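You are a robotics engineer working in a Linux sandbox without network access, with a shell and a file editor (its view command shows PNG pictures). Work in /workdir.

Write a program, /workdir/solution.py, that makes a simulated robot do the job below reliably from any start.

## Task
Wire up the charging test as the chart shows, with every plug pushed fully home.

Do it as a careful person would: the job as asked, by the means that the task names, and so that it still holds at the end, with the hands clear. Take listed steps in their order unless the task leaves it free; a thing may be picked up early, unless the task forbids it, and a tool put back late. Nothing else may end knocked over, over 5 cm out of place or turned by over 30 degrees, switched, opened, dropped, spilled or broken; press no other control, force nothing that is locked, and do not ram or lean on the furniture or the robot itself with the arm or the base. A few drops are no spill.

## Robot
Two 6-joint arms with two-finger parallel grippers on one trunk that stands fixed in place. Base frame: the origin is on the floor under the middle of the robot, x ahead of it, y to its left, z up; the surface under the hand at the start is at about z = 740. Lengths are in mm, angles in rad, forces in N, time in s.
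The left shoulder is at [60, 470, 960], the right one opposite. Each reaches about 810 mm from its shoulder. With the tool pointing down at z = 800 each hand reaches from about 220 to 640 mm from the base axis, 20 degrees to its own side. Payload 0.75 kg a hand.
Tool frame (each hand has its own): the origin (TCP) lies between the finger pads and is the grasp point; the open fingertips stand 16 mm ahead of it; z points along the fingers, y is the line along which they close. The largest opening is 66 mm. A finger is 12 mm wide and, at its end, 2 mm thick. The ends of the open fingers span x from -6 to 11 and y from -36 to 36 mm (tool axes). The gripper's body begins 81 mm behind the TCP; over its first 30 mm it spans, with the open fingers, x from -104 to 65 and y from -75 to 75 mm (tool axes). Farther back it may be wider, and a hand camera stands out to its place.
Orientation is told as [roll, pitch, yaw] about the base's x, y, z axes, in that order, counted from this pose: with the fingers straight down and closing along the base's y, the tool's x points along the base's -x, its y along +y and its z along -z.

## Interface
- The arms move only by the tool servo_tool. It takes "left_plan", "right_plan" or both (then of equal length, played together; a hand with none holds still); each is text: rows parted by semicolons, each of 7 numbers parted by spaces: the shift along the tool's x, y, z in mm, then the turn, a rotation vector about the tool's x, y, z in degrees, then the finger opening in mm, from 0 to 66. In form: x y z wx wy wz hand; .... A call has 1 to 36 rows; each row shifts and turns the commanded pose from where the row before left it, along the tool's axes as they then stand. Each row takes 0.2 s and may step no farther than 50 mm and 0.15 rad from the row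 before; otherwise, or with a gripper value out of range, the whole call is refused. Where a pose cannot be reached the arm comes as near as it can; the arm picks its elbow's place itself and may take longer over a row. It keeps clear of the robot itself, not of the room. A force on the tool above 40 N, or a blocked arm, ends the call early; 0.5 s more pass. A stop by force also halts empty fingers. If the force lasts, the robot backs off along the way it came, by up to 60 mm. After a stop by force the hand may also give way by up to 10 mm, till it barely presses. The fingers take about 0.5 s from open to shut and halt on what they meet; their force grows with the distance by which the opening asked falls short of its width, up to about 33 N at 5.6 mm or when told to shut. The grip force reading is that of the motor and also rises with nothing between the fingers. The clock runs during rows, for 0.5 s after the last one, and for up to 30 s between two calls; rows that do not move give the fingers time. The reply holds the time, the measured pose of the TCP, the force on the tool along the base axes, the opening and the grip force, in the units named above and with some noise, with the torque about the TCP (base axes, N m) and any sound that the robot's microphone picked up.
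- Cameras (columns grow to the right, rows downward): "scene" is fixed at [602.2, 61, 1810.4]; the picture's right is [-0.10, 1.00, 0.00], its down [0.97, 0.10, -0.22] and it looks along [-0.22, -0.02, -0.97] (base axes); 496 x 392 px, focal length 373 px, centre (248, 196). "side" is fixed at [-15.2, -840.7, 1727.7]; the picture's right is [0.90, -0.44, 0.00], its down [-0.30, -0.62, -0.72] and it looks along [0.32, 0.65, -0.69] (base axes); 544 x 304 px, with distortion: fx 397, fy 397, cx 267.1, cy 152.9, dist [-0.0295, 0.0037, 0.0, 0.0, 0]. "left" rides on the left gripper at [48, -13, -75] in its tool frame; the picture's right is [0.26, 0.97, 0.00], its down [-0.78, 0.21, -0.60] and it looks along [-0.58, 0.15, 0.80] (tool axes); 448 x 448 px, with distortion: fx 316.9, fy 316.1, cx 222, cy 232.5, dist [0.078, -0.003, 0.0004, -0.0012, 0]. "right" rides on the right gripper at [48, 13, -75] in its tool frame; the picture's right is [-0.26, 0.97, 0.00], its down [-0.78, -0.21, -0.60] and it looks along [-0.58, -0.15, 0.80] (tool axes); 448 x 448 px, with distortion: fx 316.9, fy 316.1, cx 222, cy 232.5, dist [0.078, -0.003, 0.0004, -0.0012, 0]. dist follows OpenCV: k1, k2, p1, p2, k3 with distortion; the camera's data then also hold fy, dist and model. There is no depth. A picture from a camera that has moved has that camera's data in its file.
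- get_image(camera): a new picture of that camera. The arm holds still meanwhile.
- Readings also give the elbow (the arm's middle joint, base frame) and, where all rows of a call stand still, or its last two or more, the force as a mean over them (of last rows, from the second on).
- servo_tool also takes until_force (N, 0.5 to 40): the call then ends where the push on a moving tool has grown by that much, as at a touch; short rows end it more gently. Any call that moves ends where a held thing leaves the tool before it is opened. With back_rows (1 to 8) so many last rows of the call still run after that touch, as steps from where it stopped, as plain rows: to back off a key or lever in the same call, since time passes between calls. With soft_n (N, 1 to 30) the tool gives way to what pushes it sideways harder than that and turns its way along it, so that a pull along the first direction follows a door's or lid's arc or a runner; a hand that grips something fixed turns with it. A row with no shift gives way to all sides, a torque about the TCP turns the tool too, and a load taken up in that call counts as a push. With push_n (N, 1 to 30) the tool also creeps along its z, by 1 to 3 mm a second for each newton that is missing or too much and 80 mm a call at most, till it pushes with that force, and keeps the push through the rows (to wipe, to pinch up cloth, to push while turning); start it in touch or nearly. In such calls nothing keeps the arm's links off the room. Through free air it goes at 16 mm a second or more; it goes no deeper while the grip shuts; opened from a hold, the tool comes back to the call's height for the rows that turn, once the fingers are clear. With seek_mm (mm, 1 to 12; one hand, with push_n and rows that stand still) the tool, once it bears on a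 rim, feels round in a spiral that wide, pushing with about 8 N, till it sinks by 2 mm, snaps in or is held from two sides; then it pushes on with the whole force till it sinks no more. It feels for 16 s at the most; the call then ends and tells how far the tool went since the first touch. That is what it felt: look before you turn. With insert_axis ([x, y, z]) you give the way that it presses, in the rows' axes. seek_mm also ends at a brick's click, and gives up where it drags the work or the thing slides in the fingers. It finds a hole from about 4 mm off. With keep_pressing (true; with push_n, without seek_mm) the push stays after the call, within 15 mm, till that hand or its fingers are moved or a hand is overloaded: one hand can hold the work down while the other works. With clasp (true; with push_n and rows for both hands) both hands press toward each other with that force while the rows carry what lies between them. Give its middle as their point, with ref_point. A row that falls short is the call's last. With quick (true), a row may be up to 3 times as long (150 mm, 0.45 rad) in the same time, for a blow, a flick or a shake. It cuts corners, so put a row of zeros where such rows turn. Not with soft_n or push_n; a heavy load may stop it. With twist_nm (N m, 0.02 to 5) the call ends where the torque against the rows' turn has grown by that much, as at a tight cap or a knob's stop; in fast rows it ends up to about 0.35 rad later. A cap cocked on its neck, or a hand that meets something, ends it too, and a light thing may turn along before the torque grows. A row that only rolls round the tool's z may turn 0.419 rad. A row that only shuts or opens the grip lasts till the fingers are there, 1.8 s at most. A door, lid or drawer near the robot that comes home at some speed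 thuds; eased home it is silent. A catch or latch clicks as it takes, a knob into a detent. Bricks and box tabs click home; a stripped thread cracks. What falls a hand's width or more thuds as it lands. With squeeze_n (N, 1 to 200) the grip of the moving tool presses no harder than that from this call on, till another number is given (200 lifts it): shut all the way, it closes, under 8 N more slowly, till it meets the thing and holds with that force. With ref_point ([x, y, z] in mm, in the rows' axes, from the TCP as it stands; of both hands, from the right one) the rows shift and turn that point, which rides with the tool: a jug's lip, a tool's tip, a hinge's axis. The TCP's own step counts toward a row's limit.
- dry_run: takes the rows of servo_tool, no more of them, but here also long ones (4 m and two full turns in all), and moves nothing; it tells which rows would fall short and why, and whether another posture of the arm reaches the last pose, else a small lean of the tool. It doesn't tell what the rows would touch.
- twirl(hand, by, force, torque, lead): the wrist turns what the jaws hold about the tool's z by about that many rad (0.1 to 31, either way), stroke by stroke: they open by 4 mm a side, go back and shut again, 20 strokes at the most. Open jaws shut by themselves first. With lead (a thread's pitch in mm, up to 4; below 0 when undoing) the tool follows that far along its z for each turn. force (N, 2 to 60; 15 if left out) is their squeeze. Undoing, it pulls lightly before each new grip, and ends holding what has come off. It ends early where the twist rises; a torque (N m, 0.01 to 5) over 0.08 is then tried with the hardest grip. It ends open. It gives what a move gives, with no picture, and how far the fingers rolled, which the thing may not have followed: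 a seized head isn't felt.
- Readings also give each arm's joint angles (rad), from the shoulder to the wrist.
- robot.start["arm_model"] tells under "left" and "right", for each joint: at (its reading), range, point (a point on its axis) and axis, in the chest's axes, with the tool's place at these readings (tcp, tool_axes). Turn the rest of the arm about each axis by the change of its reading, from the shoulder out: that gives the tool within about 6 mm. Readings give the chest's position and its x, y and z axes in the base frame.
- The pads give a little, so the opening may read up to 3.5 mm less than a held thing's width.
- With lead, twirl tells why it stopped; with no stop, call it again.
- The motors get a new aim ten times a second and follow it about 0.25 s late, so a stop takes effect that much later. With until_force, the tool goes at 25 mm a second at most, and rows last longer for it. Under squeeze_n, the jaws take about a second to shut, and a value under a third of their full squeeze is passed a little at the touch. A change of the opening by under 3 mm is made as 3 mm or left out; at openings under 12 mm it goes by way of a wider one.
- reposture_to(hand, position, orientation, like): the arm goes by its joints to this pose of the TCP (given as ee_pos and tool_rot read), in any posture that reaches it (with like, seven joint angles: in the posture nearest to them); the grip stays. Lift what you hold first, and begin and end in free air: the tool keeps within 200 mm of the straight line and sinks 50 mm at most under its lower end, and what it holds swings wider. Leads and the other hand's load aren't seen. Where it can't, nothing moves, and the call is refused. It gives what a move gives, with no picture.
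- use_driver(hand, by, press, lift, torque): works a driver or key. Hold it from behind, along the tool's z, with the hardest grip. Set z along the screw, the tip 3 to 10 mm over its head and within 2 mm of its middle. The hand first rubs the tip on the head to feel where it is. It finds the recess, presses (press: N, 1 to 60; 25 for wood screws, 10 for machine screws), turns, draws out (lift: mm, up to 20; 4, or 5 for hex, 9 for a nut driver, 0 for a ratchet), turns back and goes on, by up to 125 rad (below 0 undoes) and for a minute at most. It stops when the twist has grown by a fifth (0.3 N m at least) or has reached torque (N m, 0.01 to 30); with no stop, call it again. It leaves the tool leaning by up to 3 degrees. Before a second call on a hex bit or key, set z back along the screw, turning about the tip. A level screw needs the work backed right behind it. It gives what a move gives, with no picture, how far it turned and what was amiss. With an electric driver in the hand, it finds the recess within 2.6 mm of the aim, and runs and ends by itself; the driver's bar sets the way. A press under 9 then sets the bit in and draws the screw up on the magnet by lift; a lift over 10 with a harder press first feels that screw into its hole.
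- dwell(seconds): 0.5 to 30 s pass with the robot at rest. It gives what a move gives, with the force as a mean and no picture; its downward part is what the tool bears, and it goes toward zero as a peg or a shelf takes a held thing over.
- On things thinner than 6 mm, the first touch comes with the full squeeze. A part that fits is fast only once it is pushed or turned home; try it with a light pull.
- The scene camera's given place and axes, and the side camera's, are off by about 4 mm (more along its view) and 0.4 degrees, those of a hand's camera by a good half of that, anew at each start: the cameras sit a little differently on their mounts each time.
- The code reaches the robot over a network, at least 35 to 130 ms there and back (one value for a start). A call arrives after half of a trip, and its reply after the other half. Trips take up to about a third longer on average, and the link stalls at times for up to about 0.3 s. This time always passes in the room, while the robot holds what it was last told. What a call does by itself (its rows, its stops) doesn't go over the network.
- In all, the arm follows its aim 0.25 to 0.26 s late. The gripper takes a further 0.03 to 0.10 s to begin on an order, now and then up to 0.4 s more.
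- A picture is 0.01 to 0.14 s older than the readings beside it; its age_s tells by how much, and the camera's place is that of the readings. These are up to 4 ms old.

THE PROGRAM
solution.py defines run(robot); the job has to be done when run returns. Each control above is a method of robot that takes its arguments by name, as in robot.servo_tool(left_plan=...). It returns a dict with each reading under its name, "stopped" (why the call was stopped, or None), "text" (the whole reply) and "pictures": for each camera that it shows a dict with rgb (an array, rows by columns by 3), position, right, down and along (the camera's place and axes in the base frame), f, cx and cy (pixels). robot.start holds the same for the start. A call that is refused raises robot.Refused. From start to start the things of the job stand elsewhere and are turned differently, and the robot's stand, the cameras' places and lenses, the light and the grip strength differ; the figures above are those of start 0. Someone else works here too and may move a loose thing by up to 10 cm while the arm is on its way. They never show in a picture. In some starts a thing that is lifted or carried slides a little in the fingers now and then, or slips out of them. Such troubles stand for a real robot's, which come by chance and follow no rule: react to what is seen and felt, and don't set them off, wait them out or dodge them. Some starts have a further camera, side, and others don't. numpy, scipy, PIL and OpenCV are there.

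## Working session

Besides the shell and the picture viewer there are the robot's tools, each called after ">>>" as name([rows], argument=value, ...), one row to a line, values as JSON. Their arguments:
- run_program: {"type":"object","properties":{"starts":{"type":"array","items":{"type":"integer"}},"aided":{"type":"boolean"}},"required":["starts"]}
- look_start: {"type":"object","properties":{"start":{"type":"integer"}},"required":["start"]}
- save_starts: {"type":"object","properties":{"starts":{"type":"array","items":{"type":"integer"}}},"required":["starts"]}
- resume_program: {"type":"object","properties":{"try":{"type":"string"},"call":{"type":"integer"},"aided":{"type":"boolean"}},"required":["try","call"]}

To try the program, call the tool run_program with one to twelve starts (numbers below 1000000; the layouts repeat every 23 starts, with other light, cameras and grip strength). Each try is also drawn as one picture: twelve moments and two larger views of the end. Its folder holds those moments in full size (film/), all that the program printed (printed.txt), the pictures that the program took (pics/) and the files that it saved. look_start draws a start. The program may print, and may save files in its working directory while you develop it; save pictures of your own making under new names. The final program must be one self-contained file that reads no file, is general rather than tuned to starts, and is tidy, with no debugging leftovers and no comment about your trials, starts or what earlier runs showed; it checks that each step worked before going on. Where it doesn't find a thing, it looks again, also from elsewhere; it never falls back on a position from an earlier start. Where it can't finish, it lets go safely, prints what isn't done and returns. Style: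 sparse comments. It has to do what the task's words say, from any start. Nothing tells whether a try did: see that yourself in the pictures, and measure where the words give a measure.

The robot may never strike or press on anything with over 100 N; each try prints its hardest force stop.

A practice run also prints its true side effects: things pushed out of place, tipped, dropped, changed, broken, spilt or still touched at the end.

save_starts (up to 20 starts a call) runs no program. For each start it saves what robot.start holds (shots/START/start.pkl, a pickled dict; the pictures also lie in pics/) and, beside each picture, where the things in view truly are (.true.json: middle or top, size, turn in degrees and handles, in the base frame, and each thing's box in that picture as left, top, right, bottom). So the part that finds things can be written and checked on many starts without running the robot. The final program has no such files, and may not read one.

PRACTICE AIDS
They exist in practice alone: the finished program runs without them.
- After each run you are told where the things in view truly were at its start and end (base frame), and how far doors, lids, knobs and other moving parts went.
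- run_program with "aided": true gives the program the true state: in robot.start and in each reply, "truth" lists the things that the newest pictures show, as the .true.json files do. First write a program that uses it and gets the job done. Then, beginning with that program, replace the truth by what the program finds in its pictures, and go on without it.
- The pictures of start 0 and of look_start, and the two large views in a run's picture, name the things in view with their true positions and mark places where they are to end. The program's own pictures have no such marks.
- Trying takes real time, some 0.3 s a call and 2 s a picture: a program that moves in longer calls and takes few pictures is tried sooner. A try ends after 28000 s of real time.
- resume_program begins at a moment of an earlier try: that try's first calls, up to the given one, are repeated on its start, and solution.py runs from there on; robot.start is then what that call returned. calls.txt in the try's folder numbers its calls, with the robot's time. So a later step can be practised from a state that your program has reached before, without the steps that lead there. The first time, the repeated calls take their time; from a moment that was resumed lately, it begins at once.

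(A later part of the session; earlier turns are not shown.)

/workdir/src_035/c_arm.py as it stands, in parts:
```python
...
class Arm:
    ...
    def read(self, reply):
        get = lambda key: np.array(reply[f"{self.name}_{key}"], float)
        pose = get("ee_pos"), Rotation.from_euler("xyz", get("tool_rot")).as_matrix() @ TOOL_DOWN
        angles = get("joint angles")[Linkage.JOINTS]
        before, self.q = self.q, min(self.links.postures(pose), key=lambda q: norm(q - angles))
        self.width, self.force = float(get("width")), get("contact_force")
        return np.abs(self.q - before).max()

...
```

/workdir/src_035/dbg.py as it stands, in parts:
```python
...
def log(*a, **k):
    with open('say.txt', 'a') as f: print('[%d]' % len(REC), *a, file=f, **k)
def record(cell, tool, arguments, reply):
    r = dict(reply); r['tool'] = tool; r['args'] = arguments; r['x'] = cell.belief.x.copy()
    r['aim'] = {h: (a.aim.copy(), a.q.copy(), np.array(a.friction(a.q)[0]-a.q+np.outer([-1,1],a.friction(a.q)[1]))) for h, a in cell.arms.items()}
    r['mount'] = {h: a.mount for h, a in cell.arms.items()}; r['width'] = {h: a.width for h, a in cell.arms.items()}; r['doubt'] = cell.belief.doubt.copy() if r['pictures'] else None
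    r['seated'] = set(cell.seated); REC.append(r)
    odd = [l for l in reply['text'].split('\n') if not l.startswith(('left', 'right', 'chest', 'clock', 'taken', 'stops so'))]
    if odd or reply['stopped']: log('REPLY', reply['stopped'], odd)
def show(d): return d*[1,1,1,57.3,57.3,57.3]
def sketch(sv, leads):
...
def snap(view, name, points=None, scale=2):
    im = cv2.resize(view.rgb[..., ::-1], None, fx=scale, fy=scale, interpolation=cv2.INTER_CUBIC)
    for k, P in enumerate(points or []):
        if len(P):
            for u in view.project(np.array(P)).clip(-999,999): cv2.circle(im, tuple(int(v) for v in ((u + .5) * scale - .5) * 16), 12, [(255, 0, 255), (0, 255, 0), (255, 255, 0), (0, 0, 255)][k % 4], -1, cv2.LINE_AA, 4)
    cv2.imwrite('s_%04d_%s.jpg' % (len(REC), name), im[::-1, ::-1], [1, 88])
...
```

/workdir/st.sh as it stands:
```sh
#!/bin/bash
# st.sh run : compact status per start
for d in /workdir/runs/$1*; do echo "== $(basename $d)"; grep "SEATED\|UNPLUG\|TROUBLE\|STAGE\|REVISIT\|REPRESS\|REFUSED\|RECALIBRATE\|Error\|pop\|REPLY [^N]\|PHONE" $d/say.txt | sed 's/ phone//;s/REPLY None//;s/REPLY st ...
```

```bash
cd /workdir; cat src/e_hand.py
```

```text
# ---------------------------------------------------------------- handling plugs

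LIFT, HOIST, STAND_OFF, CORD = 62.0, 355.0, 28.0, 4.0
AIMS = pairs(0, 0, 0, 0, 0, 1, 0, -1, 1.2, 0, -1.2, 0, 0, 2, 0, -2, 0, 0, 2.2, 0.5, -2.2, 0.5, 0, 0)


class Grasp:
    """The tool's pose in the level frame of a plug that it pinches, on the body or so many steps down the cord.

    A plug that stands on its side is rolled by an angle as it is laid down, so that it falls flat.
    """

    def __init__(self, plug, tilt, flip=0, along=-2.0, space=7.0, steps=0, roll=0.0):
        R = lean(tilt, math.pi * flip)
        self.pose = np.array([along, 0, 3.9 * abs(math.sin(math.radians(tilt))) - 2.7]) - R @ PINCH, R
        self.plug, self.steps, self.width = plug, steps, CORD if steps else plug.across()
        self.opening, self.roll, self.style, self.mess = self.width + 2 * space, roll, (tilt, flip, steps), 0.0
        self.cost = max(0.08 * (40 - tilt), 0.2 * (tilt - 40)) + flip + 0.15 * abs(along + 2) + 0.3 * (7 - space)
        if steps:
            self.cost += 0.15 * steps + (3 if plug.upright() else 7)
            dx, dy, _ = plug.cord[steps - 2] - plug.cord[steps + 2]
            spot = np.r_[plug.cord[steps, :2], 3.3], turn(math.atan2(dy, dx))
            self.pose = chain(inverse(plug.level()), chain(spot, self.pose))
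        self.how = tilt, flip, along, space, steps  #D

    def tool(self):
        return chain(self.plug.level(), self.pose)

    def among(self, surroundings):
        self.mess = surroundings.in_jaws(self.tool(), self.width, self.opening)
        self.cost += 1.5 * self.mess

    def headroom(self, pose):
        """How high the plug may be raised over a pose without tugging at its other end; None if it is too far off."""
        mate, reach = self.plug.mate, 225 - 2.3 * self.steps
        if not (mate and mate.socket):
            return math.inf
        then, now = (norm(placed(PINCH, chain(p, self.pose))[:2] - mate.tail()[:2]) for p in (pose, self.plug.level()))
        return max(LIFT, SOCKET_Z + math.sqrt(max(reach ** 2 - then ** 2, 0))) if then < max(now + 1, reach) else None

    def fits(self, arm, pose=None):
        """Whether the arm has room to hold the plug so at a pose, by default where it lies."""
        tool = chain(pose or self.plug.level(), self.pose)
        return max(map(arm.links.room, arm.postures(tool))) > 0.06 and arm.cell.clear(arm, tool, self.opening, self.plug.socket)


class Landing:
    """How the hanging end of a hoisted lead comes to lie as the held end is brought down to a pose.

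    It is let down behind that pose, on the side to which the cord curls, and then tips over flat.
    """

    def __init__(self, kind, pose, side, back, aside):
        self.aim = placed(np.array([-back, side * aside, 0]), pose)
        place = placed(np.array([-0.9 * back - 8, side * (0.85 * aside - 8), 0]), pose)
        yaw = side * math.radians(10 + 0.42 * back + 0.35 * max(70 - aside, 0))
        self.plug = Plug(kind, (np.r_[place[:2], PLUGS[kind][0][2]], pose[1] @ turn(yaw)))


class Way:
    """One arm's way to take a plug, slide it out and bring it to a goal, with the wrist bent to one side."""

    def __init__(self, arm, grasp, bend, out, goal):
        self.arm, self.grasp, self.bend, self.out, self.cost = arm, grasp, bend, out, math.inf
        self.goal = rolled(shifted(goal, EZ * 2.5 * abs(grasp.roll)), grasp.roll)
        self.before = shifted(self.goal, -EX * (STAND_OFF + 3) * (goal[0][2] > 20))
        start, lifted = backed(grasp.tool(), 40), self.tools(out, at_height(out, LIFT))
        self.posture = arm.postures(raised(start))[bend]
        ease = self.ease(self.tools(at_height(self.before, LIFT), self.goal))
        ease = ease > 0.06 and min(ease, self.ease([raised(start), start, grasp.tool(), *lifted]))
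        if ease > 0.06 and all(grasp.headroom(pose) and grasp.fits(arm, shifted(pose, EZ * z))
                               for z in (0, 15, 30) for pose in (self.goal, out)):
            self.cost = grasp.cost + 20 * max(0, 0.25 - ease)

    def tools(self, *poses):
        return [chain(pose, self.grasp.pose) for pose in poses]

    def ease(self, tools):
        postures = [self.arm.postures(tool)[self.bend] for tool in tools]
        room = min(map(self.arm.links.room, postures))
        return room if room < 0.06 else min(room, self.arm.ease(tools[1:], postures[0]))

    def carries(self):
        """Routes that keep the cord off the bench as far as its length allows."""
        for top in (150, 105, LIFT):
            yield [at_height(pose, min(top, self.grasp.headroom(self.goal if i else pose))) for i, pose in enumerate((self.out, self.before))]

    def hoists(self, landing):
        """Routes that raise the lead till it hangs, if possible over its other end, and let it down again."""
        x, y, _ = self.grasp.plug.mate.pose[0]
        for share, pitch, yaw in itertools.product((1, 0.6, 0), (0, 0.5), (0, -0.45, 0.45)):
            R = turn(yaw * self.arm.side)
            places = landing.aim[:2] + np.outer([share, 0], [min(x, -130), y] - landing.aim[:2])
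            tops = [(np.r_[place, HOIST + 45 * pitch] + R[:, 0] * (55 - 28 * pitch), R @ rod(-EY * pitch)) for place in places]
            yield [*tops, at_height(self.before, 40)]

    def route(self, landing=None):
        """The poses through the air on the first route that the arm can follow, or None."""
        routes = self.hoists(landing) if landing else self.carries()
        return next((via for via in routes if self.ease(self.tools(at_height(self.out, LIFT), *via, self.goal)) > 0.06), None)


def holders(cell, grasps):
    """The arms and grasps that can take a plug where it lies, the best first."""
    return [(arm, grasp) for grasp in sorted(grasps, key=lambda grasp: grasp.cost) for arm in cell.arms.values() if grasp.fits(arm)]


def find_ways(options, goal, outs=None):
    """A way for each arm, style of grasp and bend of the wrist, the cheapest first; outs are (cost, pose) to lift from."""
    found, done = [], set()
    for arm, grasp in options:
        if (arm, grasp.style) not in done and grasp.headroom(goal) and grasp.fits(arm, goal):
            done.add((arm, grasp.style))
            for bend in (0, 1):
                for extra, out in outs or [(0, grasp.plug.level())]:
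                    way = Way(arm, grasp, bend, out, goal)
                    if way.cost < math.inf:
                        way.cost += extra / (1 + grasp.steps / 8)
                        found.append(way)
                        break
    return sorted(found, key=lambda way: way.cost)


def ways_out(plug, surroundings):
    """Poses to slide a plug to before it is lifted, with a cost for what lies over it there."""
    start, outs = plug.level(), []
    for slide in [0 * EX] + [-unit(start[1][:, 0] + EX * k) * far for k in (0, 1.5) for far in (28, 50, 75)]:
        pose = shifted(start, slide + EZ * 2 * slide.any())
        outs.append((0.6 * surroundings.over(plug, pose) + 0.04 * norm(slide), pose))
    return sorted(outs, key=lambda out: out[0])


class Hold:
    """A plug in a hand; held is its pose in the tool frame."""

    def __init__(self, arm, grasp, held):
        self.cell, self.arm, self.plug, self.width, self.held = arm.cell, arm, grasp.plug, grasp.width, held
        self.reach, self.pops, self.trail, self.as_taken = self.plug.half[0] + self.plug.nose, self.cell.pops, [], held

    def pose(self):
        return chain(self.arm.pose(), self.held)

    def tool(self, pose):
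        return chain(pose, inverse(self.held))

    def lost(self):
        return self.arm.width < self.width - 4.5

    def move(self, *poses, **how):
        reply = self.arm.move(*map(self.tool, poses), **how)
        if self.lost():
            raise Trouble("the plug slipped out of the fingers")
        return reply

    def carry(self, *poses, step, rest=1):
        self.move(*poses, step=step, rest=rest)
        if self.cell.pops > self.pops:
            raise Trouble("another plug was pulled out")
        self.trail += poses

    def lift(self, pose):
        """Goes up bit by bit, so that a lead that is caught under another is felt before it pulls anything out."""
        start = self.pose()
        count = math.ceil(norm(pose[0] - start[0]) / 18) * bool(self.cell.seated)
        for i in range(1, count):
            step = nudged(start, gap(pose, start) * i / count)
            if step[0][2] < 240:
                self.carry(step, step=25, rest=0)
                if self.arm.force[2] < -12:
                    log("CAUGHT", step[0], self.arm.force)  #D
                    raise Trouble("the lead is caught")
        self.carry(pose, step=25)

    def look(self, mm=0.0, degrees=()):
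        """Finds where the hand is against the devices and, within that play, how the plug lies in the fingers."""
        view, pose = self.cell.frame(self.arm, self.cell.picture(self.arm.name)), self.pose()
        if mm:
            pose = self.refit(view, pose, spread(mm, degrees))
            self.held = chain(inverse(self.arm.pose()), pose)
        view.cover(plug_corners(self.plug.kind, pose), 3)
        self.cell.absorb(view, self.arm)

    def refit(self, view, before, play):
        """The plug's pose within the play or, if that fits badly, after it has turned or slid in the fingers."""
        R, black = np.kron(np.eye(2), before[1]), self.plug.kind == "round"
        pivot, edgewise = placed(PINCH, inverse(self.held)) * EX, math.pi / 4 * (black and self.arm.width > 12.5)
        turns = np.outer(math.atan(self.held[1][1, 2] / self.held[1][1, 1]) + np.array([0, -0.2, 0.2]), EX)
        if black:
            turns = np.outer(np.radians([0, -9, 9, -18, 18, -27, 27]), EY)

        def fit(sigma, reaches, turns, slide=0):
            poses = [rolled(chain(before, (pivot - rod(v) @ (pivot - EX * slide), rod(v))), edgewise) for v in turns]
            return best_fit(view, self.plug.kind, poses, R @ np.diag(sigma ** 2) @ R.T, reaches)

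        pose, share = fit(play, (6, 4, 3, 2, 2), [0 * EX])
        log("   hand %.2f" % share, show(gap(pose, before)), "w", self.arm.width)  #D
        if share < 0.85:
            turned = fit(spread(0.6, [3, 2, 1.5]), (10, 6, 4, 3, 2, 2), turns)
            log("   turned %.2f" % turned[1], show(gap(turned[0], before)))  #D
            if turned[1] > share + 0.1:
                pose, share = turned
        if share < 0.8 and not black:
            least = max(share + 0.15, 0.9)
            for pitch, slide in itertools.product(np.radians([0, -12, 12, -24, 24, -36, -50]), (0, -6, 6)):
                swung = fit(spread([3, 0.5, 2], [3, 6, 2]), (10, 6, 4, 2, 2), [EY * pitch], slide)
                if swung[1] > max(share, least) and contrast(view, self.plug.kind, swung[0]) > 0.8:
                    pose, share = swung
                    log("   swung %.2f" % share, show(gap(pose, before)))  #D
        if share < 0.7:
            slid = fit(spread([4, 0.5, 2], [3, 8, 2]), (22, 14, 8, 4, 2, 2), turns)
            log("   wide %.2f" % slid[1], show(gap(slid[0], before)))  #D
            if slid[1] > max(share + 0.2, 0.85 if black and share > 0.35 else 0.55):
                pose, share = slid
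        snap(view, "hand", [plug_outline(view, self.plug.kind, pose)[0]])  #D
        if share < 0.35:
            raise Trouble("the plug cannot be made out in the fingers")
        return rolled(pose, -edgewise)

    def facing(self, socket, depth, aside=np.zeros(3)):
        """The plug's pose with its tip that deep in a socket."""
        return chain(self.cell.belief.socket(socket), (EX * (depth - self.reach) + aside, np.eye(3)))

    def tip(self, socket):
        """Where the tip is in the socket's frame."""
        return chain(inverse(self.cell.belief.socket(socket)), chain(self.pose(), (EX * self.reach, np.eye(3))))[0]

    def back_phone(self, socket, aside):
        """Slides a phone that sits forward in its cradle against the back stop."""
        belief, part = self.cell.belief, SOCKETS[socket][2]
        if part and belief.phones()[part - 1, 0] < -2:
            log("back phone", belief.phones()[part - 1])  #D
            self.move(self.facing(socket, -4, aside))
            self.move(self.facing(socket, 0, aside), step=1.5, push=3, ramp=2)
            belief.x[1 + 3 * part] = 0
            belief.loosen(part, [1.5, 0.5, 0.005])
            self.move(self.facing(socket, 0, aside), step=2.5, push=5, ramp=2)
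            log("backed", self.tip(socket))  #D
            self.move(self.facing(socket, -7), step=4, ramp=2)
            self.look()

    def touch(self, socket, aside, depths):
        """Lines the tip up just before the socket and goes on, without a push, till it is held back."""
        tip = placed(EX * self.reach, self.held)
        self.arm.settle(self.tool(self.facing(socket, -3.5, aside)), tip, 0.7, 3, (0.25, 1, 1))
        log("  lined", self.tip(socket) - aside)  #D
        for depth in depths:
            self.move(self.facing(socket, depth, aside), step=1.2, learn=False)
            log("  touch", depth, self.tip(socket) - aside, self.arm.force)  #D
            if self.tip(socket)[0] - aside[0] < depth - 0.8:
                break

    def rock(self, socket, force):
        """Rolls a stuck plug a little each way under the push; tells whether it then goes on."""
        depth, R = self.tip(socket)[0], self.pose()[1]
        for roll in (0.06, 0.12, -0.06, -0.12):
            self.move(rolled((self.pose()[0] + EX * 0.8, R), roll), push=force)
            log("   rock", roll, self.tip(socket), self.arm.force, show(gap(self.pose(), (EX, R)))[3:])  #D
            if self.tip(socket)[0] > depth + 1.2:
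                return True
        return False

    def press(self, socket, inside=False, doubt=False):
        """Pushes harder for as long as the plug goes in; gives the depth of its tip after each push, or none if it skids off."""
        snaps, depths, rocked, first = self.cell.snaps, [], self.plug.kind == "round", self.tip(socket)
        for force in (10, 15, 19, 23, 27, 31):
            reply = self.move(shifted(self.pose(), EX * 0.8), push=force, ramp=2 if self.arm.load.any() else 2 + force // 8)
            depths.append(self.tip(socket)[0])
            log("   press", force, self.tip(socket), self.arm.force)  #D
            if self.cell.snaps > snaps or reply["stopped"] or depths[-1] < depths[0] - 1:
                break
            if norm((self.tip(socket) - first)[1:]) > 5.5:
                return []
            if force >= 19 and not inside and depths[-1] < depths[-2] + 0.45:
                begun = depths[-1] > depths[0] + 0.06 * force - 0.25
                if not rocked and (begun or doubt):
                    rocked, begun = True, self.rock(socket, force) or begun
                if not begun or self.cell.snaps > snaps:
                    break
        return depths

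    def relax(self):
        if self.arm.load.any():
            self.arm.move(self.arm.pose(), ramp=4)

    def insert(self, socket):
        """Sets the tip on the socket and pushes the plug home; after a miss it backs off and aims anew.

        Pictures tell least about the plug's distance from the camera; the depth at which a miss ends makes up for that.
        """
        beyond, drift, snaps, black = 0.0, np.zeros(3), self.cell.snaps, self.plug.kind == "round"
        for attempt, aim in enumerate(AIMS):
            if not attempt or black:
                self.move(self.facing(socket, -STAND_OFF), step=25, rest=1)
                self.look(0.5, [1, 2, 1])
            self.move(self.facing(socket, -15), self.facing(socket, -7), step=8)
            self.look(0.3 * (not black), [0.5, 1.5, 0.5])
            tool = self.tool(self.facing(socket, self.plug.nose - 2 + beyond))
            if self.arm.ease([tool]) < 0.02 or not self.cell.clear(self.arm, tool, self.width, socket):
                raise Trouble("the plug sits askew in the fingers")
            sight = placed(EX * self.reach, self.pose()) - self.cell.belief.camera(self.arm)[0]
            spot = np.clip(0.7 * beyond * sight / sight[0], -2.5, 2.5) * [0, 1, 1] + [beyond, *aim]
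            aside = spot - drift + [0, 1.1 * self.arm.give()[1] - 0.2, 0.4]
            self.back_phone(socket, aside)
            self.touch(socket, aside, (1.7, 4, 6.5) if attempt else (2, 4.5, 7))
            drift = np.clip(drift + 0.5 * (self.tip(socket) - spot - 0.4 * EY), -2.5, 2.5) * [0, 1, 1]
            log("  tap aim", aside)  #D
            depths = self.press(socket, doubt=attempt % 2)
            self.relax()
            if self.cell.snaps > snaps or depths and depths[-1] > max(depths[0] + 4, self.plug.nose - 1):
                return
            if depths and abs(depths[-1] - depths[0]) < 1.2:
                beyond += (np.clip(depths[-1] - 1.3, -4, 7) - beyond) / (attempt + 1) ** 0.5
        self.move(self.facing(socket, -STAND_OFF), step=8)
        raise Trouble("the plug does not go in")

    def pull(self):
        """Pulls the plug out of its socket."""
        for force in (12, 15, 18, 22, 27):
            self.move(shifted(self.pose(), -EX * 2), push=-force, ramp=2)
            if self.cell.pops > self.pops or self.tip(self.plug.socket)[0] < -3:
                self.cell.seated.discard(self.plug.socket)
                self.move(self.facing(self.plug.socket, -STAND_OFF), step=12, ramp=2)
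                self.pops = self.cell.pops
                return
        self.release()
        raise Trouble("the plug does not come out")

    def release(self):
        """Drops the push, opens the fingers and draws them back."""
        self.relax()
        self.arm.grip(self.width + 11)
        self.arm.move(backed(self.arm.pose(), 36), step=12, rest=1)

    def lay(self, pose):
        self.move(shifted(pose, EZ * 8), step=20)
        self.move(shifted(pose, EZ * 1.5), step=3)
        self.release()


def pinch(arm, grasp):
    """Closes in along the fingers on a plug that has just been seen, and shuts them."""
    cell, plug, take = arm.cell, grasp.plug, grasp.tool()
    arm.settle(backed(take, 13), within=1.8, tries=3)
    arm.move(shifted(take, EZ * 2.5), step=3)
    arm.settle(shifted(take, EZ * 2.5), within=1.4, tries=2, axes=(1, 1, 0.4))
    arm.move(take, step=1.3, learn=False)
    if placed(PINCH, arm.pose())[2] > placed(PINCH, take)[2] + 1.2 and arm.force[2] < 9:
        arm.move(shifted(take, -EZ * 0.7), learn=False)
    miss, held = np.abs(placed(PINCH, chain(inverse(take), arm.pose())) - PINCH), inverse(grasp.pose)
    if norm(miss * [1, 0.8, 1]) > 5:
        raise Trouble("the fingers did not come down around the plug")
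    if not grasp.steps:
        view, R = cell.frame(arm, cell.picture(arm.name)), np.kron(np.eye(2), plug.level()[1])
        doubt = R @ np.diag(spread([1.2, 1.2, 0.7], [1, 0.5, 2]) ** 2) @ R.T
        pose, _, share = fit_plug(view, plug.kind, plug.pose, doubt, (7, 4, 3, 2, 2))
        log("  at miss %.1f share %.2f" % (norm(miss), share), show(gap(pose, plug.pose)), show(gap(arm.pose(), take)), arm.force)  #D
        snap(view, "at", [plug_outline(view, plug.kind, pose)[0]])  #D
        if share < 0.3:
            raise Trouble("the plug is not between the fingers")
        place, R = chain(inverse(arm.pose()), (pose[0], turn(heading(pose[1]))))
        held = place * [1, 0, 1], rod(EY * unrod(R @ held[1].T)[1]) @ held[1]
    arm.grip(0)
    log("  width", arm.width, grasp.width)  #D
    return Hold(arm, grasp, held)
```

```bash
cd /workdir; cat src/f_job.py; cat src/dbg.py
```

```text
# ---------------------------------------------------------------- the job

EXTRA_MOVE = 5.0
Move = collections.namedtuple("Move", "cost way via landing socket home")


def twisted(link):
    """Whether a lead's ends have to change sides for this link, which puts a loop into its cord."""
    return SOCKETS[link[0]][1] < SOCKETS[link[1]][1]


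def hazard(plug, link):
    """How much a finished link's hanging cord would be in the way of taking a plug."""
    ys, (x, y, _) = np.array([SOCKETS[socket][1] for socket in link]), plug.pose[0] - 5 * plug.pose[1][:, 0]
    half = np.ptp(ys) / 2 + 6
    depth = 135 - 0.47 * half
    near = norm(oval(-28, ys.mean(), depth, half, 25, 90, 270) - [x, y]).min()
    inside = norm([min(x + 28, 0) / depth, (y - ys.mean()) / half]) < 1
    return max(math.exp(-(near / 30) ** 2), 0.8 * inside) + (x > -65 and np.abs(ys - y).min() < 35)


def strain(plug, socket, mate):
    """How likely a lead is to roll a loose end over, because its ends lie the wrong way round."""
    crossing = mate.pose[0][1] - plug.pose[0][1] + 45 * (heading(mate.pose[1]) - heading(plug.pose[1]))
    return (np.clip(50 + crossing * (1 - 2 * LINKS[socket].index(socket)), 0, 160) / 36) ** 2


def schedule(leads, links):
    """For each lead and link that may come first: the least tangling to be expected if they do."""
    places = [np.mean([plug.pose[0][1] for plug in lead]) for lead in leads]
    middles = [np.mean([SOCKETS[socket][1] for socket in link]) for link in links]
    lateness = [twisted(link) * abs(SOCKETS[link[0]][1] - SOCKETS[link[1]][1]) for link in links]

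    def trouble(i, k, loose, empty):
        buried = [[hazard(plug, links[k]) for plug in leads[j]] for j in loose]
        return ((places[i] - middles[k]) / 200) ** 2 + 3 * sum(lateness[m] < lateness[k] for m in empty) + \
            sum(0.6 * sum(ends) + 2.5 * min(ends) for ends in buried)

    @functools.lru_cache(None)
    def options(loose, empty):
        return [(min(options(loose - {i}, empty - {k}), default=[0])[0] + trouble(i, k, loose - {i}, empty - {k}), i, k)
                for i, k in itertools.product(loose, empty) if leads[i][0].kind == SOCKETS[links[k][0]][0]]

    return sorted(options(frozenset(range(len(leads))), frozenset(range(len(links)))))


class Planner:
    """Weighs up the moves of one plug: into its socket, or first to a better place on the bench.

    A lead that is loose at both ends is hoisted clear of the others and let down on a free place.
    """

    def __init__(self, job, plug, socket, cost=0.0):
        self.job, self.cell, self.plug, self.socket, self.cost = job, job.cell, plug, socket, cost
        self.other = next(other for other in LINKS[socket] if other != socket)
        self.finished = [link for link in CHART if set(link) <= self.cell.seated]
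        self.surroundings = Surroundings(job.survey, plug, [self.cell.plug_in(s) for s in self.cell.seated if s != plug.socket])
        self.outs = [(0, shifted(plug.pose, -EX * (STAND_OFF + plug.nose)))] if plug.socket else ways_out(plug, self.surroundings)
        self.litter = job.survey.litter(plug, not plug.mate.socket)

    def before(self, socket):
        return shifted(self.cell.plug_in(socket).pose, -EX * 6)

    def crowding(self, plug):
        """What it costs to take a plug from this place later, for the things around it."""
        x, y, _ = place = plug.pose[0] - 5 * plug.pose[1][:, 0]
        things = 0.025 * self.litter[Layer.index(place)] + 5 * max((hazard(plug, link) for link in self.finished), default=0)
        edges = 3 * (placed(place, self.cell.belief.bench())[0] < 265) + 99 * (x < -235 or not -470 < y < 400)
        return things + edges + 3 * sum(math.exp(-(norm(place - spoilt) / 30) ** 2) for spoilt in self.job.spoilt)

    def stranding(self, plug, socket, turning):
        """What it costs to bring a plug to its socket from about this place, for the arms' reach."""
        costs = []
        for dy, yaw in itertools.product((-18, 18), {-turning, turning}):
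            lying = Plug(plug.kind, nudged(plug.pose, np.array([0, dy, 0, 0, 0, yaw])))
            ways = find_ways(holders(self.cell, [Grasp(lying, tilt) for tilt in (48, 40, 24)]), self.before(socket))
            costs.append(next((way.cost for way in ways if way.route()), 2 * EXTRA_MOVE))
        return np.mean(costs)

    def landings(self, way, home):
        """Places for the lead's other end, the cheapest first, apart from reach."""
        if self.plug.mate.socket:
            return [(0.0, None)]
        side = 1 if self.plug.curl() < 3 * LINKS[self.socket].index(self.socket) - 1.5 else -1
        found = []
        for back, aside in itertools.product((50, 80, 110, 140, 170), (40, 70, 100, 135, 170)):
            landing = Landing(self.plug.mate.kind, (way.before[0], turn(heading(way.before[1]))), side, back, aside)
            cost = self.crowding(landing.plug) + 6 * math.exp(-(aside / 60) ** 2 - (back / 120) ** 2)
            found.append((cost * (1 if home else 0.4) + 0.004 * norm([back - 100, aside - 110]), landing))
        return sorted(found, key=lambda option: option[0])

    def holders(self, grasps):
        for grasp in grasps:
            grasp.among(self.surroundings)
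            for place, style in self.job.botched:
                distance = norm(grasp.tool()[0] - place)
                grasp.cost += (distance < 25) * (2 + 3 * (style == grasp.style) + 2 * (distance < 6))
        return holders(self.cell, grasps)

    def cheapest(self, options, goal, home, cost, limit):
        """The cheapest move to a goal, if it stays under the limit."""
        best, ways = None, find_ways([option for option in options if cost + option[1].cost < limit], goal, self.outs)
        for extra, landing in self.landings(ways[0], home) if ways else ():
            way, via = next(((way, via) for way in ways if cost + extra + way.cost < limit and (via := way.route(landing))), (None, None))
            if way and landing and home:
                extra += self.stranding(landing.plug, self.other, 0.2)
            if way and cost + extra + way.cost < limit:
                limit = cost + extra + way.cost
                best = Move(limit, way, via, landing, self.socket, home)
        return best

    def direct(self, limit):
        """The best move that plugs in now."""
        grasps = [Grasp(self.plug, tilt, 0, along, space) for tilt, along, space
                  in itertools.product((48, 40, 32, 24, 15), (-8, -5, -2, 1, 4), (7, 4.5)) if self.plug.upright()]
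        into_phone = SOCKETS[self.socket][2] > 0 and not self.plug.mate.socket
        cost = self.cost + 3 * self.job.tries[self.socket, True] + into_phone
        return self.cheapest(self.holders(grasps), self.before(self.socket), True, cost, limit)

    def spots(self):
        """Places on the bench for the plug, with what they cost apart from reach."""
        plug, mate = self.plug, self.plug.mate
        yaws = (0, -0.6, 0.6, -1.2, 1.2)[:5 if mate.socket else 3]
        for x, y, yaw in itertools.product(range(-80, -221 if mate.socket else -141, -20), range(-420, 421, 30), yaws):
            spot = Plug(plug.kind, (np.array([x, y, plug.half[2]]), turn(yaw)))
            cost = 0.003 * norm(spot.pose[0] - self.before(self.socket)[0])
            if not mate.socket:
                yield cost + self.crowding(spot) + 0.6 * abs(yaw), spot
            elif norm(spot.pose[0] - plug.pose[0]) > 35 and norm(spot.tail() - mate.tail()) < 215:
                yield cost + self.crowding(spot) + strain(spot, self.socket, mate) + 0.3 * abs(wrap(yaw - heading(plug.pose[1]))), spot

    def staged(self, limit):
        """The best move that lays the plug down elsewhere."""
        plug, shifts = self.plug, self.job.tries[self.socket, False]
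        base, best = self.cost + EXTRA_MOVE + 3 * shifts + 3 * (not plug.mate.socket), None
        if base + 1 >= limit:
            return None
        roll = 0 if plug.upright() else (0.6, -0.6)[shifts % 2]
        grasps = [Grasp(plug, *how, roll=roll) for how in itertools.product((40, 24, 10, -10), (0, 1), (-9, -2, 5), (7, 4.5))]
        grasps += [Grasp(plug, tilt, flip, 0, 5.5, steps) for tilt, flip, steps
                   in itertools.product((40, 20, 0), (0, 1), range(6, 40, 3))]
        options = self.holders(grasps)[:36]
        for cost, spot in sorted(self.spots(), key=lambda option: option[0])[:200 if options else 0]:
            if base + cost + options[0][1].cost < limit:
                cost += base + self.stranding(spot, self.socket, 0)
                best = self.cheapest(options, at_height(spot.pose, plug.pose[0][2]), False, cost, limit) or best
                limit = best.cost if best else limit
        return best


class Job:
    def __init__(self, robot):
        self.cell, self.hold, self.survey, self.link = Cell(robot), None, None, None
        self.stations, self.memory, self.tried, self.straightened = {}, Memory(), set(), set()
        self.failures, self.tries, self.botched, self.spoilt = collections.Counter(), collections.Counter(), [], []

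    def calibrate(self):
        """Finds the cameras on the hands, the devices, and how each arm's readings are off."""
        cell = self.cell
        views = {name: View(picture) for name, picture in cell.robot.start["pictures"].items()}
        for attempt in range(4):
            cameras = HANDS if attempt == 2 else set(views) - set(HANDS)
            score, row = max((find_row(views[name], BENCH_Z) for name in cameras), key=lambda found: found[0])
            log("row", score, row)  #D
            cell.belief = Belief(row)
            if score > 0.2 and all(self.calibrate_arm(arm, 0.6 - 0.1 * attempt) for arm in cell.arms.values()):
                return
            cell.belief = Belief([0, 0, BENCH_Z, 0])
            for arm in cell.arms.values():
                arm.opening = OPEN
                arm.travel((np.array([300, (330 - 50 * attempt) * arm.side, 260]), lean(0, -0.15 * attempt * arm.side)))
            views = {name: cell.picture(name) for name in views}
        raise Trouble("the devices were not found")

    def calibrate_arm(self, arm, least):
        """Looks at the devices from three sides; tells whether each picture shows that share of their landmarks."""
        cell = self.cell
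        cell.take_turn(arm)
        arm.opening = OPEN
        stations = (-170, 180, 180, 10, 0), (-120, 130, 90, 35, -0.4), (-110, 260, 80, 30, 0.2)
        for (x, y, z, tilt, yaw), correction in zip(stations, (50, 1, 1)):
            pose = np.array([x, y * arm.side, z]), lean(tilt, yaw * arm.side)
            arm.travel(pose, arm.postures(pose)[0])
            view = cell.picture(arm.name)
            if arm.find_camera(view) > correction or cell.absorb(cell.frame(arm, view), arm) < least:
                log("RECALIBRATE", arm.name)  #D
                return False
        log("calibrated", arm.name, cell.belief.x[:13], np.degrees(cell.belief.x[cell.belief.OFFSET[arm.name]]))  #D
        return True

    def look_around(self, height, span=()):
        """Surveys the bench from above, all of it or only around a span of y, and checks the plugs that are in."""
        cell, views, self.survey = self.cell, [], None
        if height not in self.stations:
            self.stations[height] = choose_stations(cell, height)
        for arm, pose, y in sorted(self.stations[height], key=lambda station: station[0] is not cell.active):
            if not span or min(span) - 130 < y < max(span) + 130:
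                cell.take_turn(arm)
                arm.opening = OPEN
                arm.travel(pose, arm.postures(pose)[0])
                views.append(cell.look(arm))
        self.survey = Survey([Layer(view, cell.solids()) for view in views])
        for socket in sorted(self.tried):
            if not span or min(span) - 45 < SOCKETS[socket][1] < max(span) + 45:
                self.check(socket, views)

    def inspect(self, view, socket):
        """The plug that a picture shows in a socket, how far it stands out, and its skew in degrees; or None."""
        plug = self.cell.plug_in(socket)
        size, pivot = view.focal[0] / norm(plug.pose[0] - view.pose[0]), np.eye(6)
        pivot[1, 5], pivot[2, 4] = -plug.half[0], plug.half[0]
        doubt = pivot @ np.diag(spread([4, 0.5, 0.4], [1, 1.5, 3]) ** 2) @ pivot.T
        poses = [plug.pose, rolled(plug.pose, math.pi / 4)][:1 + (plug.kind == "round")]
        pose, share = best_fit(view, plug.kind, poses, doubt, (5, 4, 3, 2, 2), int(4 + 4 * size))
        score, axis = contrast(view, plug.kind, pose), pose[1][:, 0]
        out, *aside = self.cell.belief.socket(socket)[0] - pose[0] - axis * plug.half[0]
        skew = math.degrees(norm(axis - plug.pose[1][:, 0]))
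        log("  gap", socket, "%.2f %.2f out %.1f skew %.0f" % (share, score, out, skew), np.array(aside))  #D
        self.fitted = pose  #D
        if share > 0.45 and score > 0.3 and norm(aside) < 2.5 and out < plug.nose + 2:
            return Plug(plug.kind, (pose[0], plug.pose[1]), socket=socket), out, skew

    def check(self, socket, views):
        """Has a close look at a socket unless these pictures plainly show it as it is thought to be."""
        corners, seated = plug_corners(SOCKETS[socket][0], self.cell.plug_in(socket).pose, 2), socket in self.cell.seated
        views = sorted(views, key=lambda view: -sharpness(view, corners).min())[:3]
        sightings = filter(None, (self.inspect(view, socket) for view in views if sharpness(view, corners).min() > 0.4))
        limit = 20 if socket in self.straightened else 6
        if seated != any(not seated or out < 2 and skew < limit for _, out, skew in sightings):
            plug = self.cell.plug_in(socket)
            log("REVISIT", socket)  #D
            for way in find_ways(holders(self.cell, [Grasp(plug, tilt, space=5.5) for tilt in (40, 32, 24, 15)]), plug.pose)[:1]:
                self.approach(way, 36)
                self.verify(way, socket)

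    def verify(self, way, socket, heard=False):
        """With the open hand just behind a socket: notes whether its plug is home, and presses it in if not.

        A plug can bind just short of home, so it has to have snapped in; the picture alone counts only after every remedy.
        """
        cell, grasp = self.cell, way.grasp
        fast = heard or socket in cell.seated and not cell.pops
        for attempt in range(5):
            view = cell.look(way.arm)
            sighting = self.inspect(view, socket)
            snap(view, "after", [plug_outline(view, SOCKETS[socket][0], self.fitted)[0]])  #D
            if not (sighting or heard):
                break
            grasp.plug, out, skew = sighting or (grasp.plug, 0, 0)
            home = out < 2 + 1.2 * heard if fast else attempt == 4 and out < 0.8
            if home and (skew < 5 or socket in self.straightened):
                cell.seated.add(socket)
                return
            if attempt == 4:
                break
            log("REPRESS", socket, attempt)  #D
            cell.seated.discard(socket)
            self.straightened.add(socket)
            self.hold, snaps = pinch(way.arm, grasp), cell.snaps
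            if attempt < 2:
                self.hold.move(self.hold.facing(socket, grasp.plug.nose - out), push=10, ramp=3)
                if cell.snaps == snaps:
                    self.hold.press(socket, inside=True)
            else:
                self.hold.insert(socket)
            heard = cell.snaps > snaps
            fast = heard or fast and attempt < 2
            self.let_go()
        if socket in cell.seated or attempt:
            cell.seated.discard(socket)
            self.link = LINKS[socket]
            raise Trouble(f"the plug is not in {socket}")

    def find_leads(self, links):
        """The leads of the same colours as those of these links that are not yet wired at both ends."""
        cell, found = self.cell, []
        for kinds in sorted({tuple(SOCKETS[socket][0] for socket in link) for link in links}):
            alike = [link for link in self.open_links() if SOCKETS[link[0]][0] == kinds[0]]
            seated = [cell.plug_in(socket) for link in alike for socket in link if socket in cell.seated]
            found += self.survey.leads(kinds, len(alike), seated, self.memory)
        self.memory.keep(found)
        return found

    def first_end(self):
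        """The best move that begins a link."""
        links = self.open_links()
        leads = [(b, a) if a.kind == b.kind and a.curl() < b.curl() else (a, b) for a, b, _ in self.find_leads(links)]
        plans, best = sorted((cost + 0.6 * self.failures[links[k]], i, k) for cost, i, k in schedule(leads, links)), None
        log("plan", [(round(float(c), 1), int(leads[i][0].pose[0][1]), links[k][0]) for c, i, k in plans[:4]])  #D
        ends = [(plug, socket, cost - plans[0][0]) for cost, i, k in plans[:4] for plug, socket in zip(leads[i], links[k]) if plug.score]
        for (weigh, least), (plug, socket, cost) in itertools.product(((Planner.direct, 0.3), (Planner.staged, 2 * EXTRA_MOVE)), ends):
            if not best or cost + least < best.cost:
                best = weigh(Planner(self, plug, socket, cost), best.cost if best else 60) or best
                log("   option", weigh.__name__, socket, plug.pose[0], best and round(best.cost, 1))  #D
        return best

    def second_end(self):
        """The best move that goes on with a link; if its loose end gives too much trouble, the link is begun anew."""
        first, socket = sorted(self.link, key=lambda socket: socket not in self.cell.seated)
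        a, b, margin = next(lead for lead in self.find_leads([self.link]) if first in (lead[0].socket, lead[1].socket))
        plug, failures, best = a if b.socket else b, self.failures[self.link], None
        if plug.score and (margin > 8 or failures > 1):
            planner = Planner(self, plug, socket)
            best = planner.direct(60) if margin > max(8 - failures, 4) else None
            log("   option direct", best and round(best.cost, 1))  #D
            best = planner.staged(best.cost if best else 60) or best
        if failures and not SOCKETS[first][2]:
            self.spoilt.append(self.memory.laid.get(first, plug.pose[0]))
            best = Planner(self, plug.mate, first, 22 - 4 * failures).direct(best.cost if best else 60) or best
        return best

    def choose(self):
        begun = [link for link in self.open_links() if set(link) & self.cell.seated]
        self.link = min(begun, key=self.failures.__getitem__, default=None)
        move = self.second_end() if begun else self.first_end()
        if not move:
            raise Trouble("no plug was found that can be taken")
        self.link = LINKS[move.socket]
        return move

    def approach(self, way, distance):
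        self.cell.take_turn(way.arm)
        way.arm.opening = way.grasp.opening
        way.arm.travel(backed(way.grasp.tool(), distance), way.posture)

    def pick(self, way):
        """Takes a plug from the bench, slides it clear and lifts it."""
        arm, grasp, plug = way.arm, way.grasp, way.grasp.plug
        log("pick", arm.name, plug.kind, plug.pose[0], round(math.degrees(heading(plug.pose[1]))), grasp.how, "mess %.1f cost %.1f" % (grasp.mess, way.cost), "out", way.out[0] - plug.pose[0], way.posture)  #D
        self.botched.append((grasp.tool()[0], grasp.style))
        self.approach(way, 40)
        view = self.cell.look(arm)
        if not grasp.steps:
            seen = grasp.plug = identify(view, plug.kind, plug.pose[0], heading(plug.pose[1]), 4, 25)
            log("  above %.2f" % seen.score, seen.upright(), show(gap(seen.pose, plug.pose)))  #D
            snap(view, "above", [plug_outline(view, plug.kind, seen.pose)[0]])  #D
            if seen.score < 0.4 or norm(seen.pose[0] - plug.pose[0]) > 12 or seen.upright() != plug.upright():
                self.memory.closer.append((plug, seen if seen.score > 0.6 and seen.near(plug) else Plug(plug.kind, plug.pose, 0.1)))
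                raise Trouble("the plug does not lie where it was seen")
        if grasp.steps: snap(view, "above", [plug.cord[:40], [grasp.tool()[0] + grasp.tool()[1] @ PINCH]])  #D
        self.memory.closer.clear()
        hold = self.hold = pinch(arm, grasp)
        if not grasp.steps and not grasp.width - 2.7 < arm.width < grasp.plug.widest() + 0.5:
            self.let_go()
            raise Trouble("the fingers did not shut on the plug alone")
        if plug.upright() and not grasp.steps:
            hold.look(0.7, [2, 0.5, 2])
        out = shifted(hold.pose(), way.out[0] - plug.pose[0])
        hold.carry(out, at_height(out, LIFT), step=14)

    def unplug(self, way):
        """Takes a plug out of its socket again and lifts it."""
        log("UNPLUG", way.grasp.plug.socket)  #D
        self.approach(way, 36)
        self.cell.look(way.arm)
        hold = pinch(way.arm, way.grasp)
        hold.pull()
        self.hold, self.failures[self.link] = hold, 0
        hold.carry(at_height(way.out, LIFT), step=14)
        for socket in self.link:
            self.tries[socket, True] = self.tries[socket, False] = 0

    def fetch(self, move):
        """Plugs one plug in, or else moves it to a better place."""
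        cell, way, socket, plug = self.cell, move.way, move.socket, move.way.grasp.plug
        log("=====" if move.home else "STAGE", socket, way.goal[0], round(heading(way.goal[1]), 1), "cost %.1f" % move.cost, move.landing and (move.landing.plug.pose[0], round(math.degrees(heading(move.landing.plug.pose[1])))), [p[0] for p in move.via])  #D
        self.tries[socket, move.home] += 1
        (self.unplug if plug.socket else self.pick)(way)
        self.hold.lift(move.via[0])
        if move.landing:
            self.hold.carry(move.via[1], step=15, rest=8)
            self.memory.laid[socket] = move.landing.plug.pose[0]
        self.hold.carry(move.via[-1], step=20)
        self.botched.clear()
        if not move.home:
            self.hold.lay(way.goal)
            plug.pose, self.hold, self.tries[socket, True] = way.goal, None, 0
            self.failures[self.link] += self.tries[socket, False] > 1
            if plug.mate.socket:
                self.memory.laid[plug.mate.socket] = plug.pose[0]
            return
        snaps = cell.snaps
        self.tried.add(socket)
        self.hold.insert(socket)
        self.let_go()
        plug.pose = cell.plug_in(socket).pose
        self.straightened.discard(socket)
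        self.verify(way, socket, cell.snaps > snaps)
        if socket not in cell.seated:
            raise Trouble(f"the plug did not stay in {socket}")
        self.tries[socket, True] = self.tries[socket, False] = self.failures[self.link] = 0
        log("SEATED", socket)  #D

    def let_go(self):
        hold, self.hold = self.hold, None
        hold.release()

    def recover(self):
        """Lays down whatever is held and draws the fingers back; the end of a begun link goes back the way it came."""
        hold, self.hold = self.hold, None
        if hold:
            hold.held = hold.as_taken
        if hold and hold.pose()[0][2] > 15 and not hold.lost():
            place, R = hold.pose()
            spot = np.array([min(place[0], -110), place[1], hold.plug.half[2]]), turn(heading(R))
            route = [spot, at_height(spot, LIFT), at_height(spot, place[2])]
            if hold.trail and set(self.link) & self.cell.seated:
                route = hold.trail
            try:
                hold.move(*route[:0:-1], step=15, ramp=3)
                return hold.lay(route[0])
            except Trouble:
                pass
        if hold:
            hold.release()

    def open_links(self):
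        return [link for link in CHART if not set(link) <= self.cell.seated]

    def work(self):
        self.calibrate()
        span, setbacks = (), 0
        for _ in range(60):
            if _ > 28: break  #D
            if setbacks > 20:
                break
            try:
                self.look_around((240, 200, 275)[setbacks % 3], span)
                if not self.open_links():
                    break
                pops, move = self.cell.pops, self.choose()
                self.fetch(move)
                begun = move.home and move.landing and self.cell.pops == pops
                span = (SOCKETS[move.socket][1], move.landing.plug.pose[0][1]) if begun else ()
            except (Trouble, self.cell.robot.Refused) as trouble:
                log("TROUBLE", trouble)  #D
                span, setbacks = (), setbacks + 1
                self.failures[self.link] += 1
                self.recover()
                if setbacks > 11: break  #D


def run(robot):
    job = Job(robot)
    for step in (job.work, job.recover, *(arm.park for arm in job.cell.arms.values())):
        try:
            step()
        except (Trouble, robot.Refused) as trouble:
            print("Stopped:", trouble)
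    for link in job.open_links():
        print("Not done: %s to %s" % link)


import pickle, time, os
np.set_printoptions(linewidth=220, suppress=True, precision=2)
REC = []
def log(*a, **k):
    with open('say.txt', 'a') as f: print('[%d]' % len(REC), *a, file=f, **k)
def record(cell, tool, arguments, reply):
    r = dict(reply); r['tool'] = tool; r['args'] = arguments; r['x'] = cell.belief.x.copy()
    r['aim'] = {h: (a.aim.copy(), a.q.copy(), np.array(a.friction(a.q)[0]-a.q+np.outer([-1,1],a.friction(a.q)[1]))) for h, a in cell.arms.items()}
    r['mount'] = {h: a.mount for h, a in cell.arms.items()}; r['width'] = {h: a.width for h, a in cell.arms.items()}; r['doubt'] = cell.belief.doubt.copy() if r['pictures'] else None
    r['seated'] = set(cell.seated); REC.append(r)
    odd = [l for l in reply['text'].split('\n') if not l.startswith(('left', 'right', 'chest', 'clock', 'taken', 'stops so'))]
    if odd or reply['stopped']: log('REPLY', reply['stopped'], odd)
def show(d): return d*[1,1,1,57.3,57.3,57.3]
def sketch(sv, leads):
    if not hasattr(sv,'im'):
        b=sv.quality.argmax(0)
        sv.im=(np.take_along_axis(np.array([l.flat for l in sv.layers]),b[None,...,None],0)[0]*(sv.quality.max(0)>0)[...,None]).clip(0,255).astype(np.uint8)[...,::-1].copy()
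    im=sv.im
    line=lambda c,closed,col:cv2.polylines(im,[((c-Layer.CORNER)[:,::-1]*16).astype(np.int32)],closed,col,1,cv2.LINE_AA,4)
    for lead,col in zip(leads,[(255,0,0),(0,150,0),(255,0,255),(0,0,0)]):
        if lead[0].kind=='round': col=(255,255,0)
        for q in lead[:2]:
            c=np.array([[1,1],[1,-1],[-1,-1],[-1,1]])*q.half[:2];line(np.r_[c[:1],[[q.half[0]+q.nose,0]],c[1:]]@q.level()[1][:2,:2].T+q.pose[0][:2],True,col)
        line(lead[0].cord[:,:2],False,col)
    sv.picture=im[::-1,::-1]
    if REC: cv2.imwrite('s_%04d_survey.jpg'%len(REC),sv.picture,[1,88])
def snap(view, name, points=None, scale=2):
    im = cv2.resize(view.rgb[..., ::-1], None, fx=scale, fy=scale, interpolation=cv2.INTER_CUBIC)
    for k, P in enumerate(points or []):
        if len(P):
            for u in view.project(np.array(P)).clip(-999,999): cv2.circle(im, tuple(int(v) for v in ((u + .5) * scale - .5) * 16), 12, [(255, 0, 255), (0, 255, 0), (255, 255, 0), (0, 0, 255)][k % 4], -1, cv2.LINE_AA, 4)
    cv2.imwrite('s_%04d_%s.jpg' % (len(REC), name), im[::-1, ::-1], [1, 88])
_run = run
def run(robot):
    try: _run(robot)
    except Exception:
        import traceback; log(traceback.format_exc()); raise
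    finally:
        pickle.dump([robot.start] + REC, open('log.pkl', 'wb'))
```

```bash
cd /workdir; cat > build.py <<'EOF'
import glob, sys
text = "".join(open(glob.glob(f"src/{k}_*.py")[0]).read().rstrip("\n") + "\n" for k in "abcdef")
lines = [l for l in text.split("\n") if not l.rstrip().endswith("#D")]
open(sys.argv[1], "w").write("\n".join(lines))
EOF
python3 build.py /tmp/final.py; python3 -m py_compile /tmp/final.py; wc /tmp/final.py; awk 'length>124 {print FNR": "length}' /tmp/final.py | wc -l;  awk 'length>130 {print FNR": "$0}' /tmp/final.py; python3 -m pyflakes /tmp/final.py; grep -n "#" /tmp/final.py; cat ed.py; cat st.sh; cat runs/035_start1104/printed.txt | head
```

```text
  2064  13430 106290 /tmp/final.py
27
415:         rows += [[*((half - radius) * (a + b) + u * axes[axis]), *a, *b, radius] for u in np.linspace(-span, span, (16, 14, 4)[axis])]
429:     stub = np.array([[[-8, -3.6, -3.6], [-0.1, 3.6, 3.6]], [[-30, -3, -5], [-8, 3, 2]]]) * (0.75 if kind == "round" else 1) + EX * tail
983:         behind = hidden(coarse.reshape(-1, 3), view.pose[0], solids + [[-3] * 3, [3] * 3]) | within(coarse.reshape(-1, 3), solids, 3)
1146:                 found.append([next((seen for was, seen in closer if was.kind == end.kind and was.near(end)), end) for end in ends])
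1195:         ends = [[plug if plug.kind == kind else None for kind in kinds] for plug in seated] + self.candidates(kinds, memory.closer)
1283:         return self.weights @ ((x > -plug.half[0] - 8) & (x < plug.half[0] + plug.nose + 3) & (np.abs(y) < plug.half[1] + 3) & (z > 0))
1370:             yield [at_height(pose, min(top, self.grasp.headroom(self.goal if i else pose))) for i, pose in enumerate((self.out, self.before))]
1389:     return [(arm, grasp) for grasp in sorted(grasps, key=lambda grasp: grasp.cost) for arm in cell.arms.values() if grasp.fits(arm)]
1738:             way, via = next(((way, via) for way in ways if cost + extra + way.cost < limit and (via := way.route(landing))), (None, None))
1764:                 yield cost + self.crowding(spot) + strain(spot, self.socket, mate) + 0.3 * abs(wrap(yaw - heading(plug.pose[1]))), spot
1915:         ends = [(plug, socket, cost - plans[0][0]) for cost, i, k in plans[:4] for plug, socket in zip(leads[i], links[k]) if plug.score]
1916:         for (weigh, least), (plug, socket, cost) in itertools.product(((Planner.direct, 0.3), (Planner.staged, 2 * EXTRA_MOVE)), ends):
1958:                 self.memory.closer.append((plug, seen if seen.score > 0.6 and seen.near(plug) else Plug(plug.kind, plug.pose, 0.1)))
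25:# ---------------------------------------------------------------- geometry
119:# ---------------------------------------------------------------- the equipment
123:# name: plug that fits, y, number of the phone (0 for the screwed-down boxes)
130:# the first socket of a link takes the end that is on the left while the lead lies untwisted
134:# kind: half sizes of the body, radii of its long and end edges, length of the metal nose
138:# depth, y, half width, height
141:# silhouette of a finger in the tool frame; y counts from its gripping face
149:# advance and outlines of the printed characters, 141 units high
233:# ---------------------------------------------------------------- pictures
458:# ---------------------------------------------------------------- the robot
526:    # per joint: sag by weight, friction without and by weight, and the scatter of where it stops
912:# ---------------------------------------------------------------- finding things
1286:# ---------------------------------------------------------------- handling plugs
1635:# ---------------------------------------------------------------- the job
def sub(p,*prs):
    p='/workdir/src/'+p;s=open(p).read()
    for a,b in zip(prs[::2],prs[1::2]):
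        assert s.count(a)==1,(a,s.count(a)); s=s.replace(a,b)
    open(p,'w').write(s)
#!/bin/bash
# st.sh run : compact status per start
for d in /workdir/runs/$1*; do echo "== $(basename $d)"; grep "SEATED\|UNPLUG\|TROUBLE\|STAGE\|REVISIT\|REPRESS\|REFUSED\|RECALIBRATE\|Error\|pop\|REPLY [^N]\|PHONE" $d/say.txt | sed 's/ phone//;s/REPLY None//;s/REPLY stopped.*/STOP/;s/\(REFUSED .\).*/\1/;s/\(STAGE\).*/\1/;s/\(PHONE .\).*/\1/;s/SEATED /+/' | tr '\n' ' '; echo; echo "taps $(grep -c 'tap aim' $d/say.txt)"; done
python3.13: No module named pyflakes
```

```bash
cd /workdir; awk 'length>124 && length<=130 {print FNR": "$0}' /tmp/final.py
cat > lint.py <<'EOF'
import ast, sys, collections, re
src=open(sys.argv[1]).read(); t=ast.parse(src)
loads=collections.Counter(); 
for n in ast.walk(t):
    if isinstance(n,ast.Name) and isinstance(n.ctx,ast.Load): loads[n.id]+=1
    if isinstance(n,ast.Attribute) and isinstance(n.ctx,ast.Load): loads[n.attr]+=1
for n in ast.walk(t):
    if isinstance(n,(ast.FunctionDef,ast.ClassDef)) and not loads[n.name] and not n.name.startswith('__'): print('unused def',n.name)
    if isinstance(n,ast.Attribute) and isinstance(n.ctx,ast.Store) and not loads[n.attr]: print('unused attr',n.attr,n.lineno)
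    if isinstance(n,ast.FunctionDef):
        l={m.id for m in ast.walk(n) if isinstance(m,ast.Name) and isinstance(m.ctx,ast.Load)}
        for m in ast.walk(n):
            if isinstance(m,ast.Name) and isinstance(m.ctx,ast.Store) and m.id not in l and m.id!='_': print('unused local',n.name,m.id)
        for a in n.args.args:
            if a.arg not in l and a.arg!='self': print('unused arg',n.name,a.arg)
for n in t.body:
    if isinstance(n,ast.Assign):
        for m in ast.walk(n.targets[0]):
            if isinstance(m,ast.Name) and not loads[m.id]: print('unused global',m.id)
for w in ('log(','snap(','sketch(','record(','show(','open('):
    for i,l in enumerate(src.split('\n')):
        if re.search(r'(?<![\w.])'+re.escape(w),l): print('debug?',i+1,l)
EOF
python3 lint.py /tmp/final.py
```

```text
656:             reply = self.cell.call("reposture_to", hand=self.name, position=position.tolist(), like=np.insert(q, 2, 0).tolist(),
952:                      [[x, y + d, SOCKET_Z] for _, y, _ in SOCKETS.values() for x in (-35, -15, 5) for d in (-15, 0, 15)] * 2)
1111:         self.colours = {False: np.array([layer.orange for layer in layers]), True: np.array([layer.dark for layer in layers])}
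1145:             if max(end.score for end in ends) > 0.45 and all(norm(ends[0].pose[0] - other[0].pose[0]) > 9 for other in found):
1218:         for i in sorted(singles, key=lambda i: -plugs[i].score)[:max(count - len(leads), sum(i < len(seated) for i in singles))]:
1328:         return max(map(arm.links.room, arm.postures(tool))) > 0.06 and arm.cell.clear(arm, tool, self.opening, self.plug.socket)
1378:             tops = [(np.r_[place, HOIST + 45 * pitch] + R[:, 0] * (55 - 28 * pitch), R @ rod(-EY * pitch)) for place in places]
1384:         return next((via for via in routes if self.ease(self.tools(at_height(self.out, LIFT), *via, self.goal)) > 0.06), None)
1536:         """Pushes harder for as long as the plug goes in; gives the depth of its tip after each push, or none if it skids off."""
1691:         self.surroundings = Surroundings(job.survey, plug, [self.cell.plug_in(s) for s in self.cell.seated if s != plug.socket])
1692:         self.outs = [(0, shifted(plug.pose, -EX * (STAND_OFF + plug.nose)))] if plug.socket else ways_out(plug, self.surroundings)
1701:         things = 0.025 * self.litter[Layer.index(place)] + 5 * max((hazard(plug, link) for link in self.finished), default=0)
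1773:         grasps = [Grasp(plug, *how, roll=roll) for how in itertools.product((40, 24, 10, -10), (0, 1), (-9, -2, 5), (7, 4.5))]
1860:             for way in find_ways(holders(self.cell, [Grasp(plug, tilt, space=5.5) for tilt in (40, 32, 24, 15)]), plug.pose)[:1]:
unused def run
```

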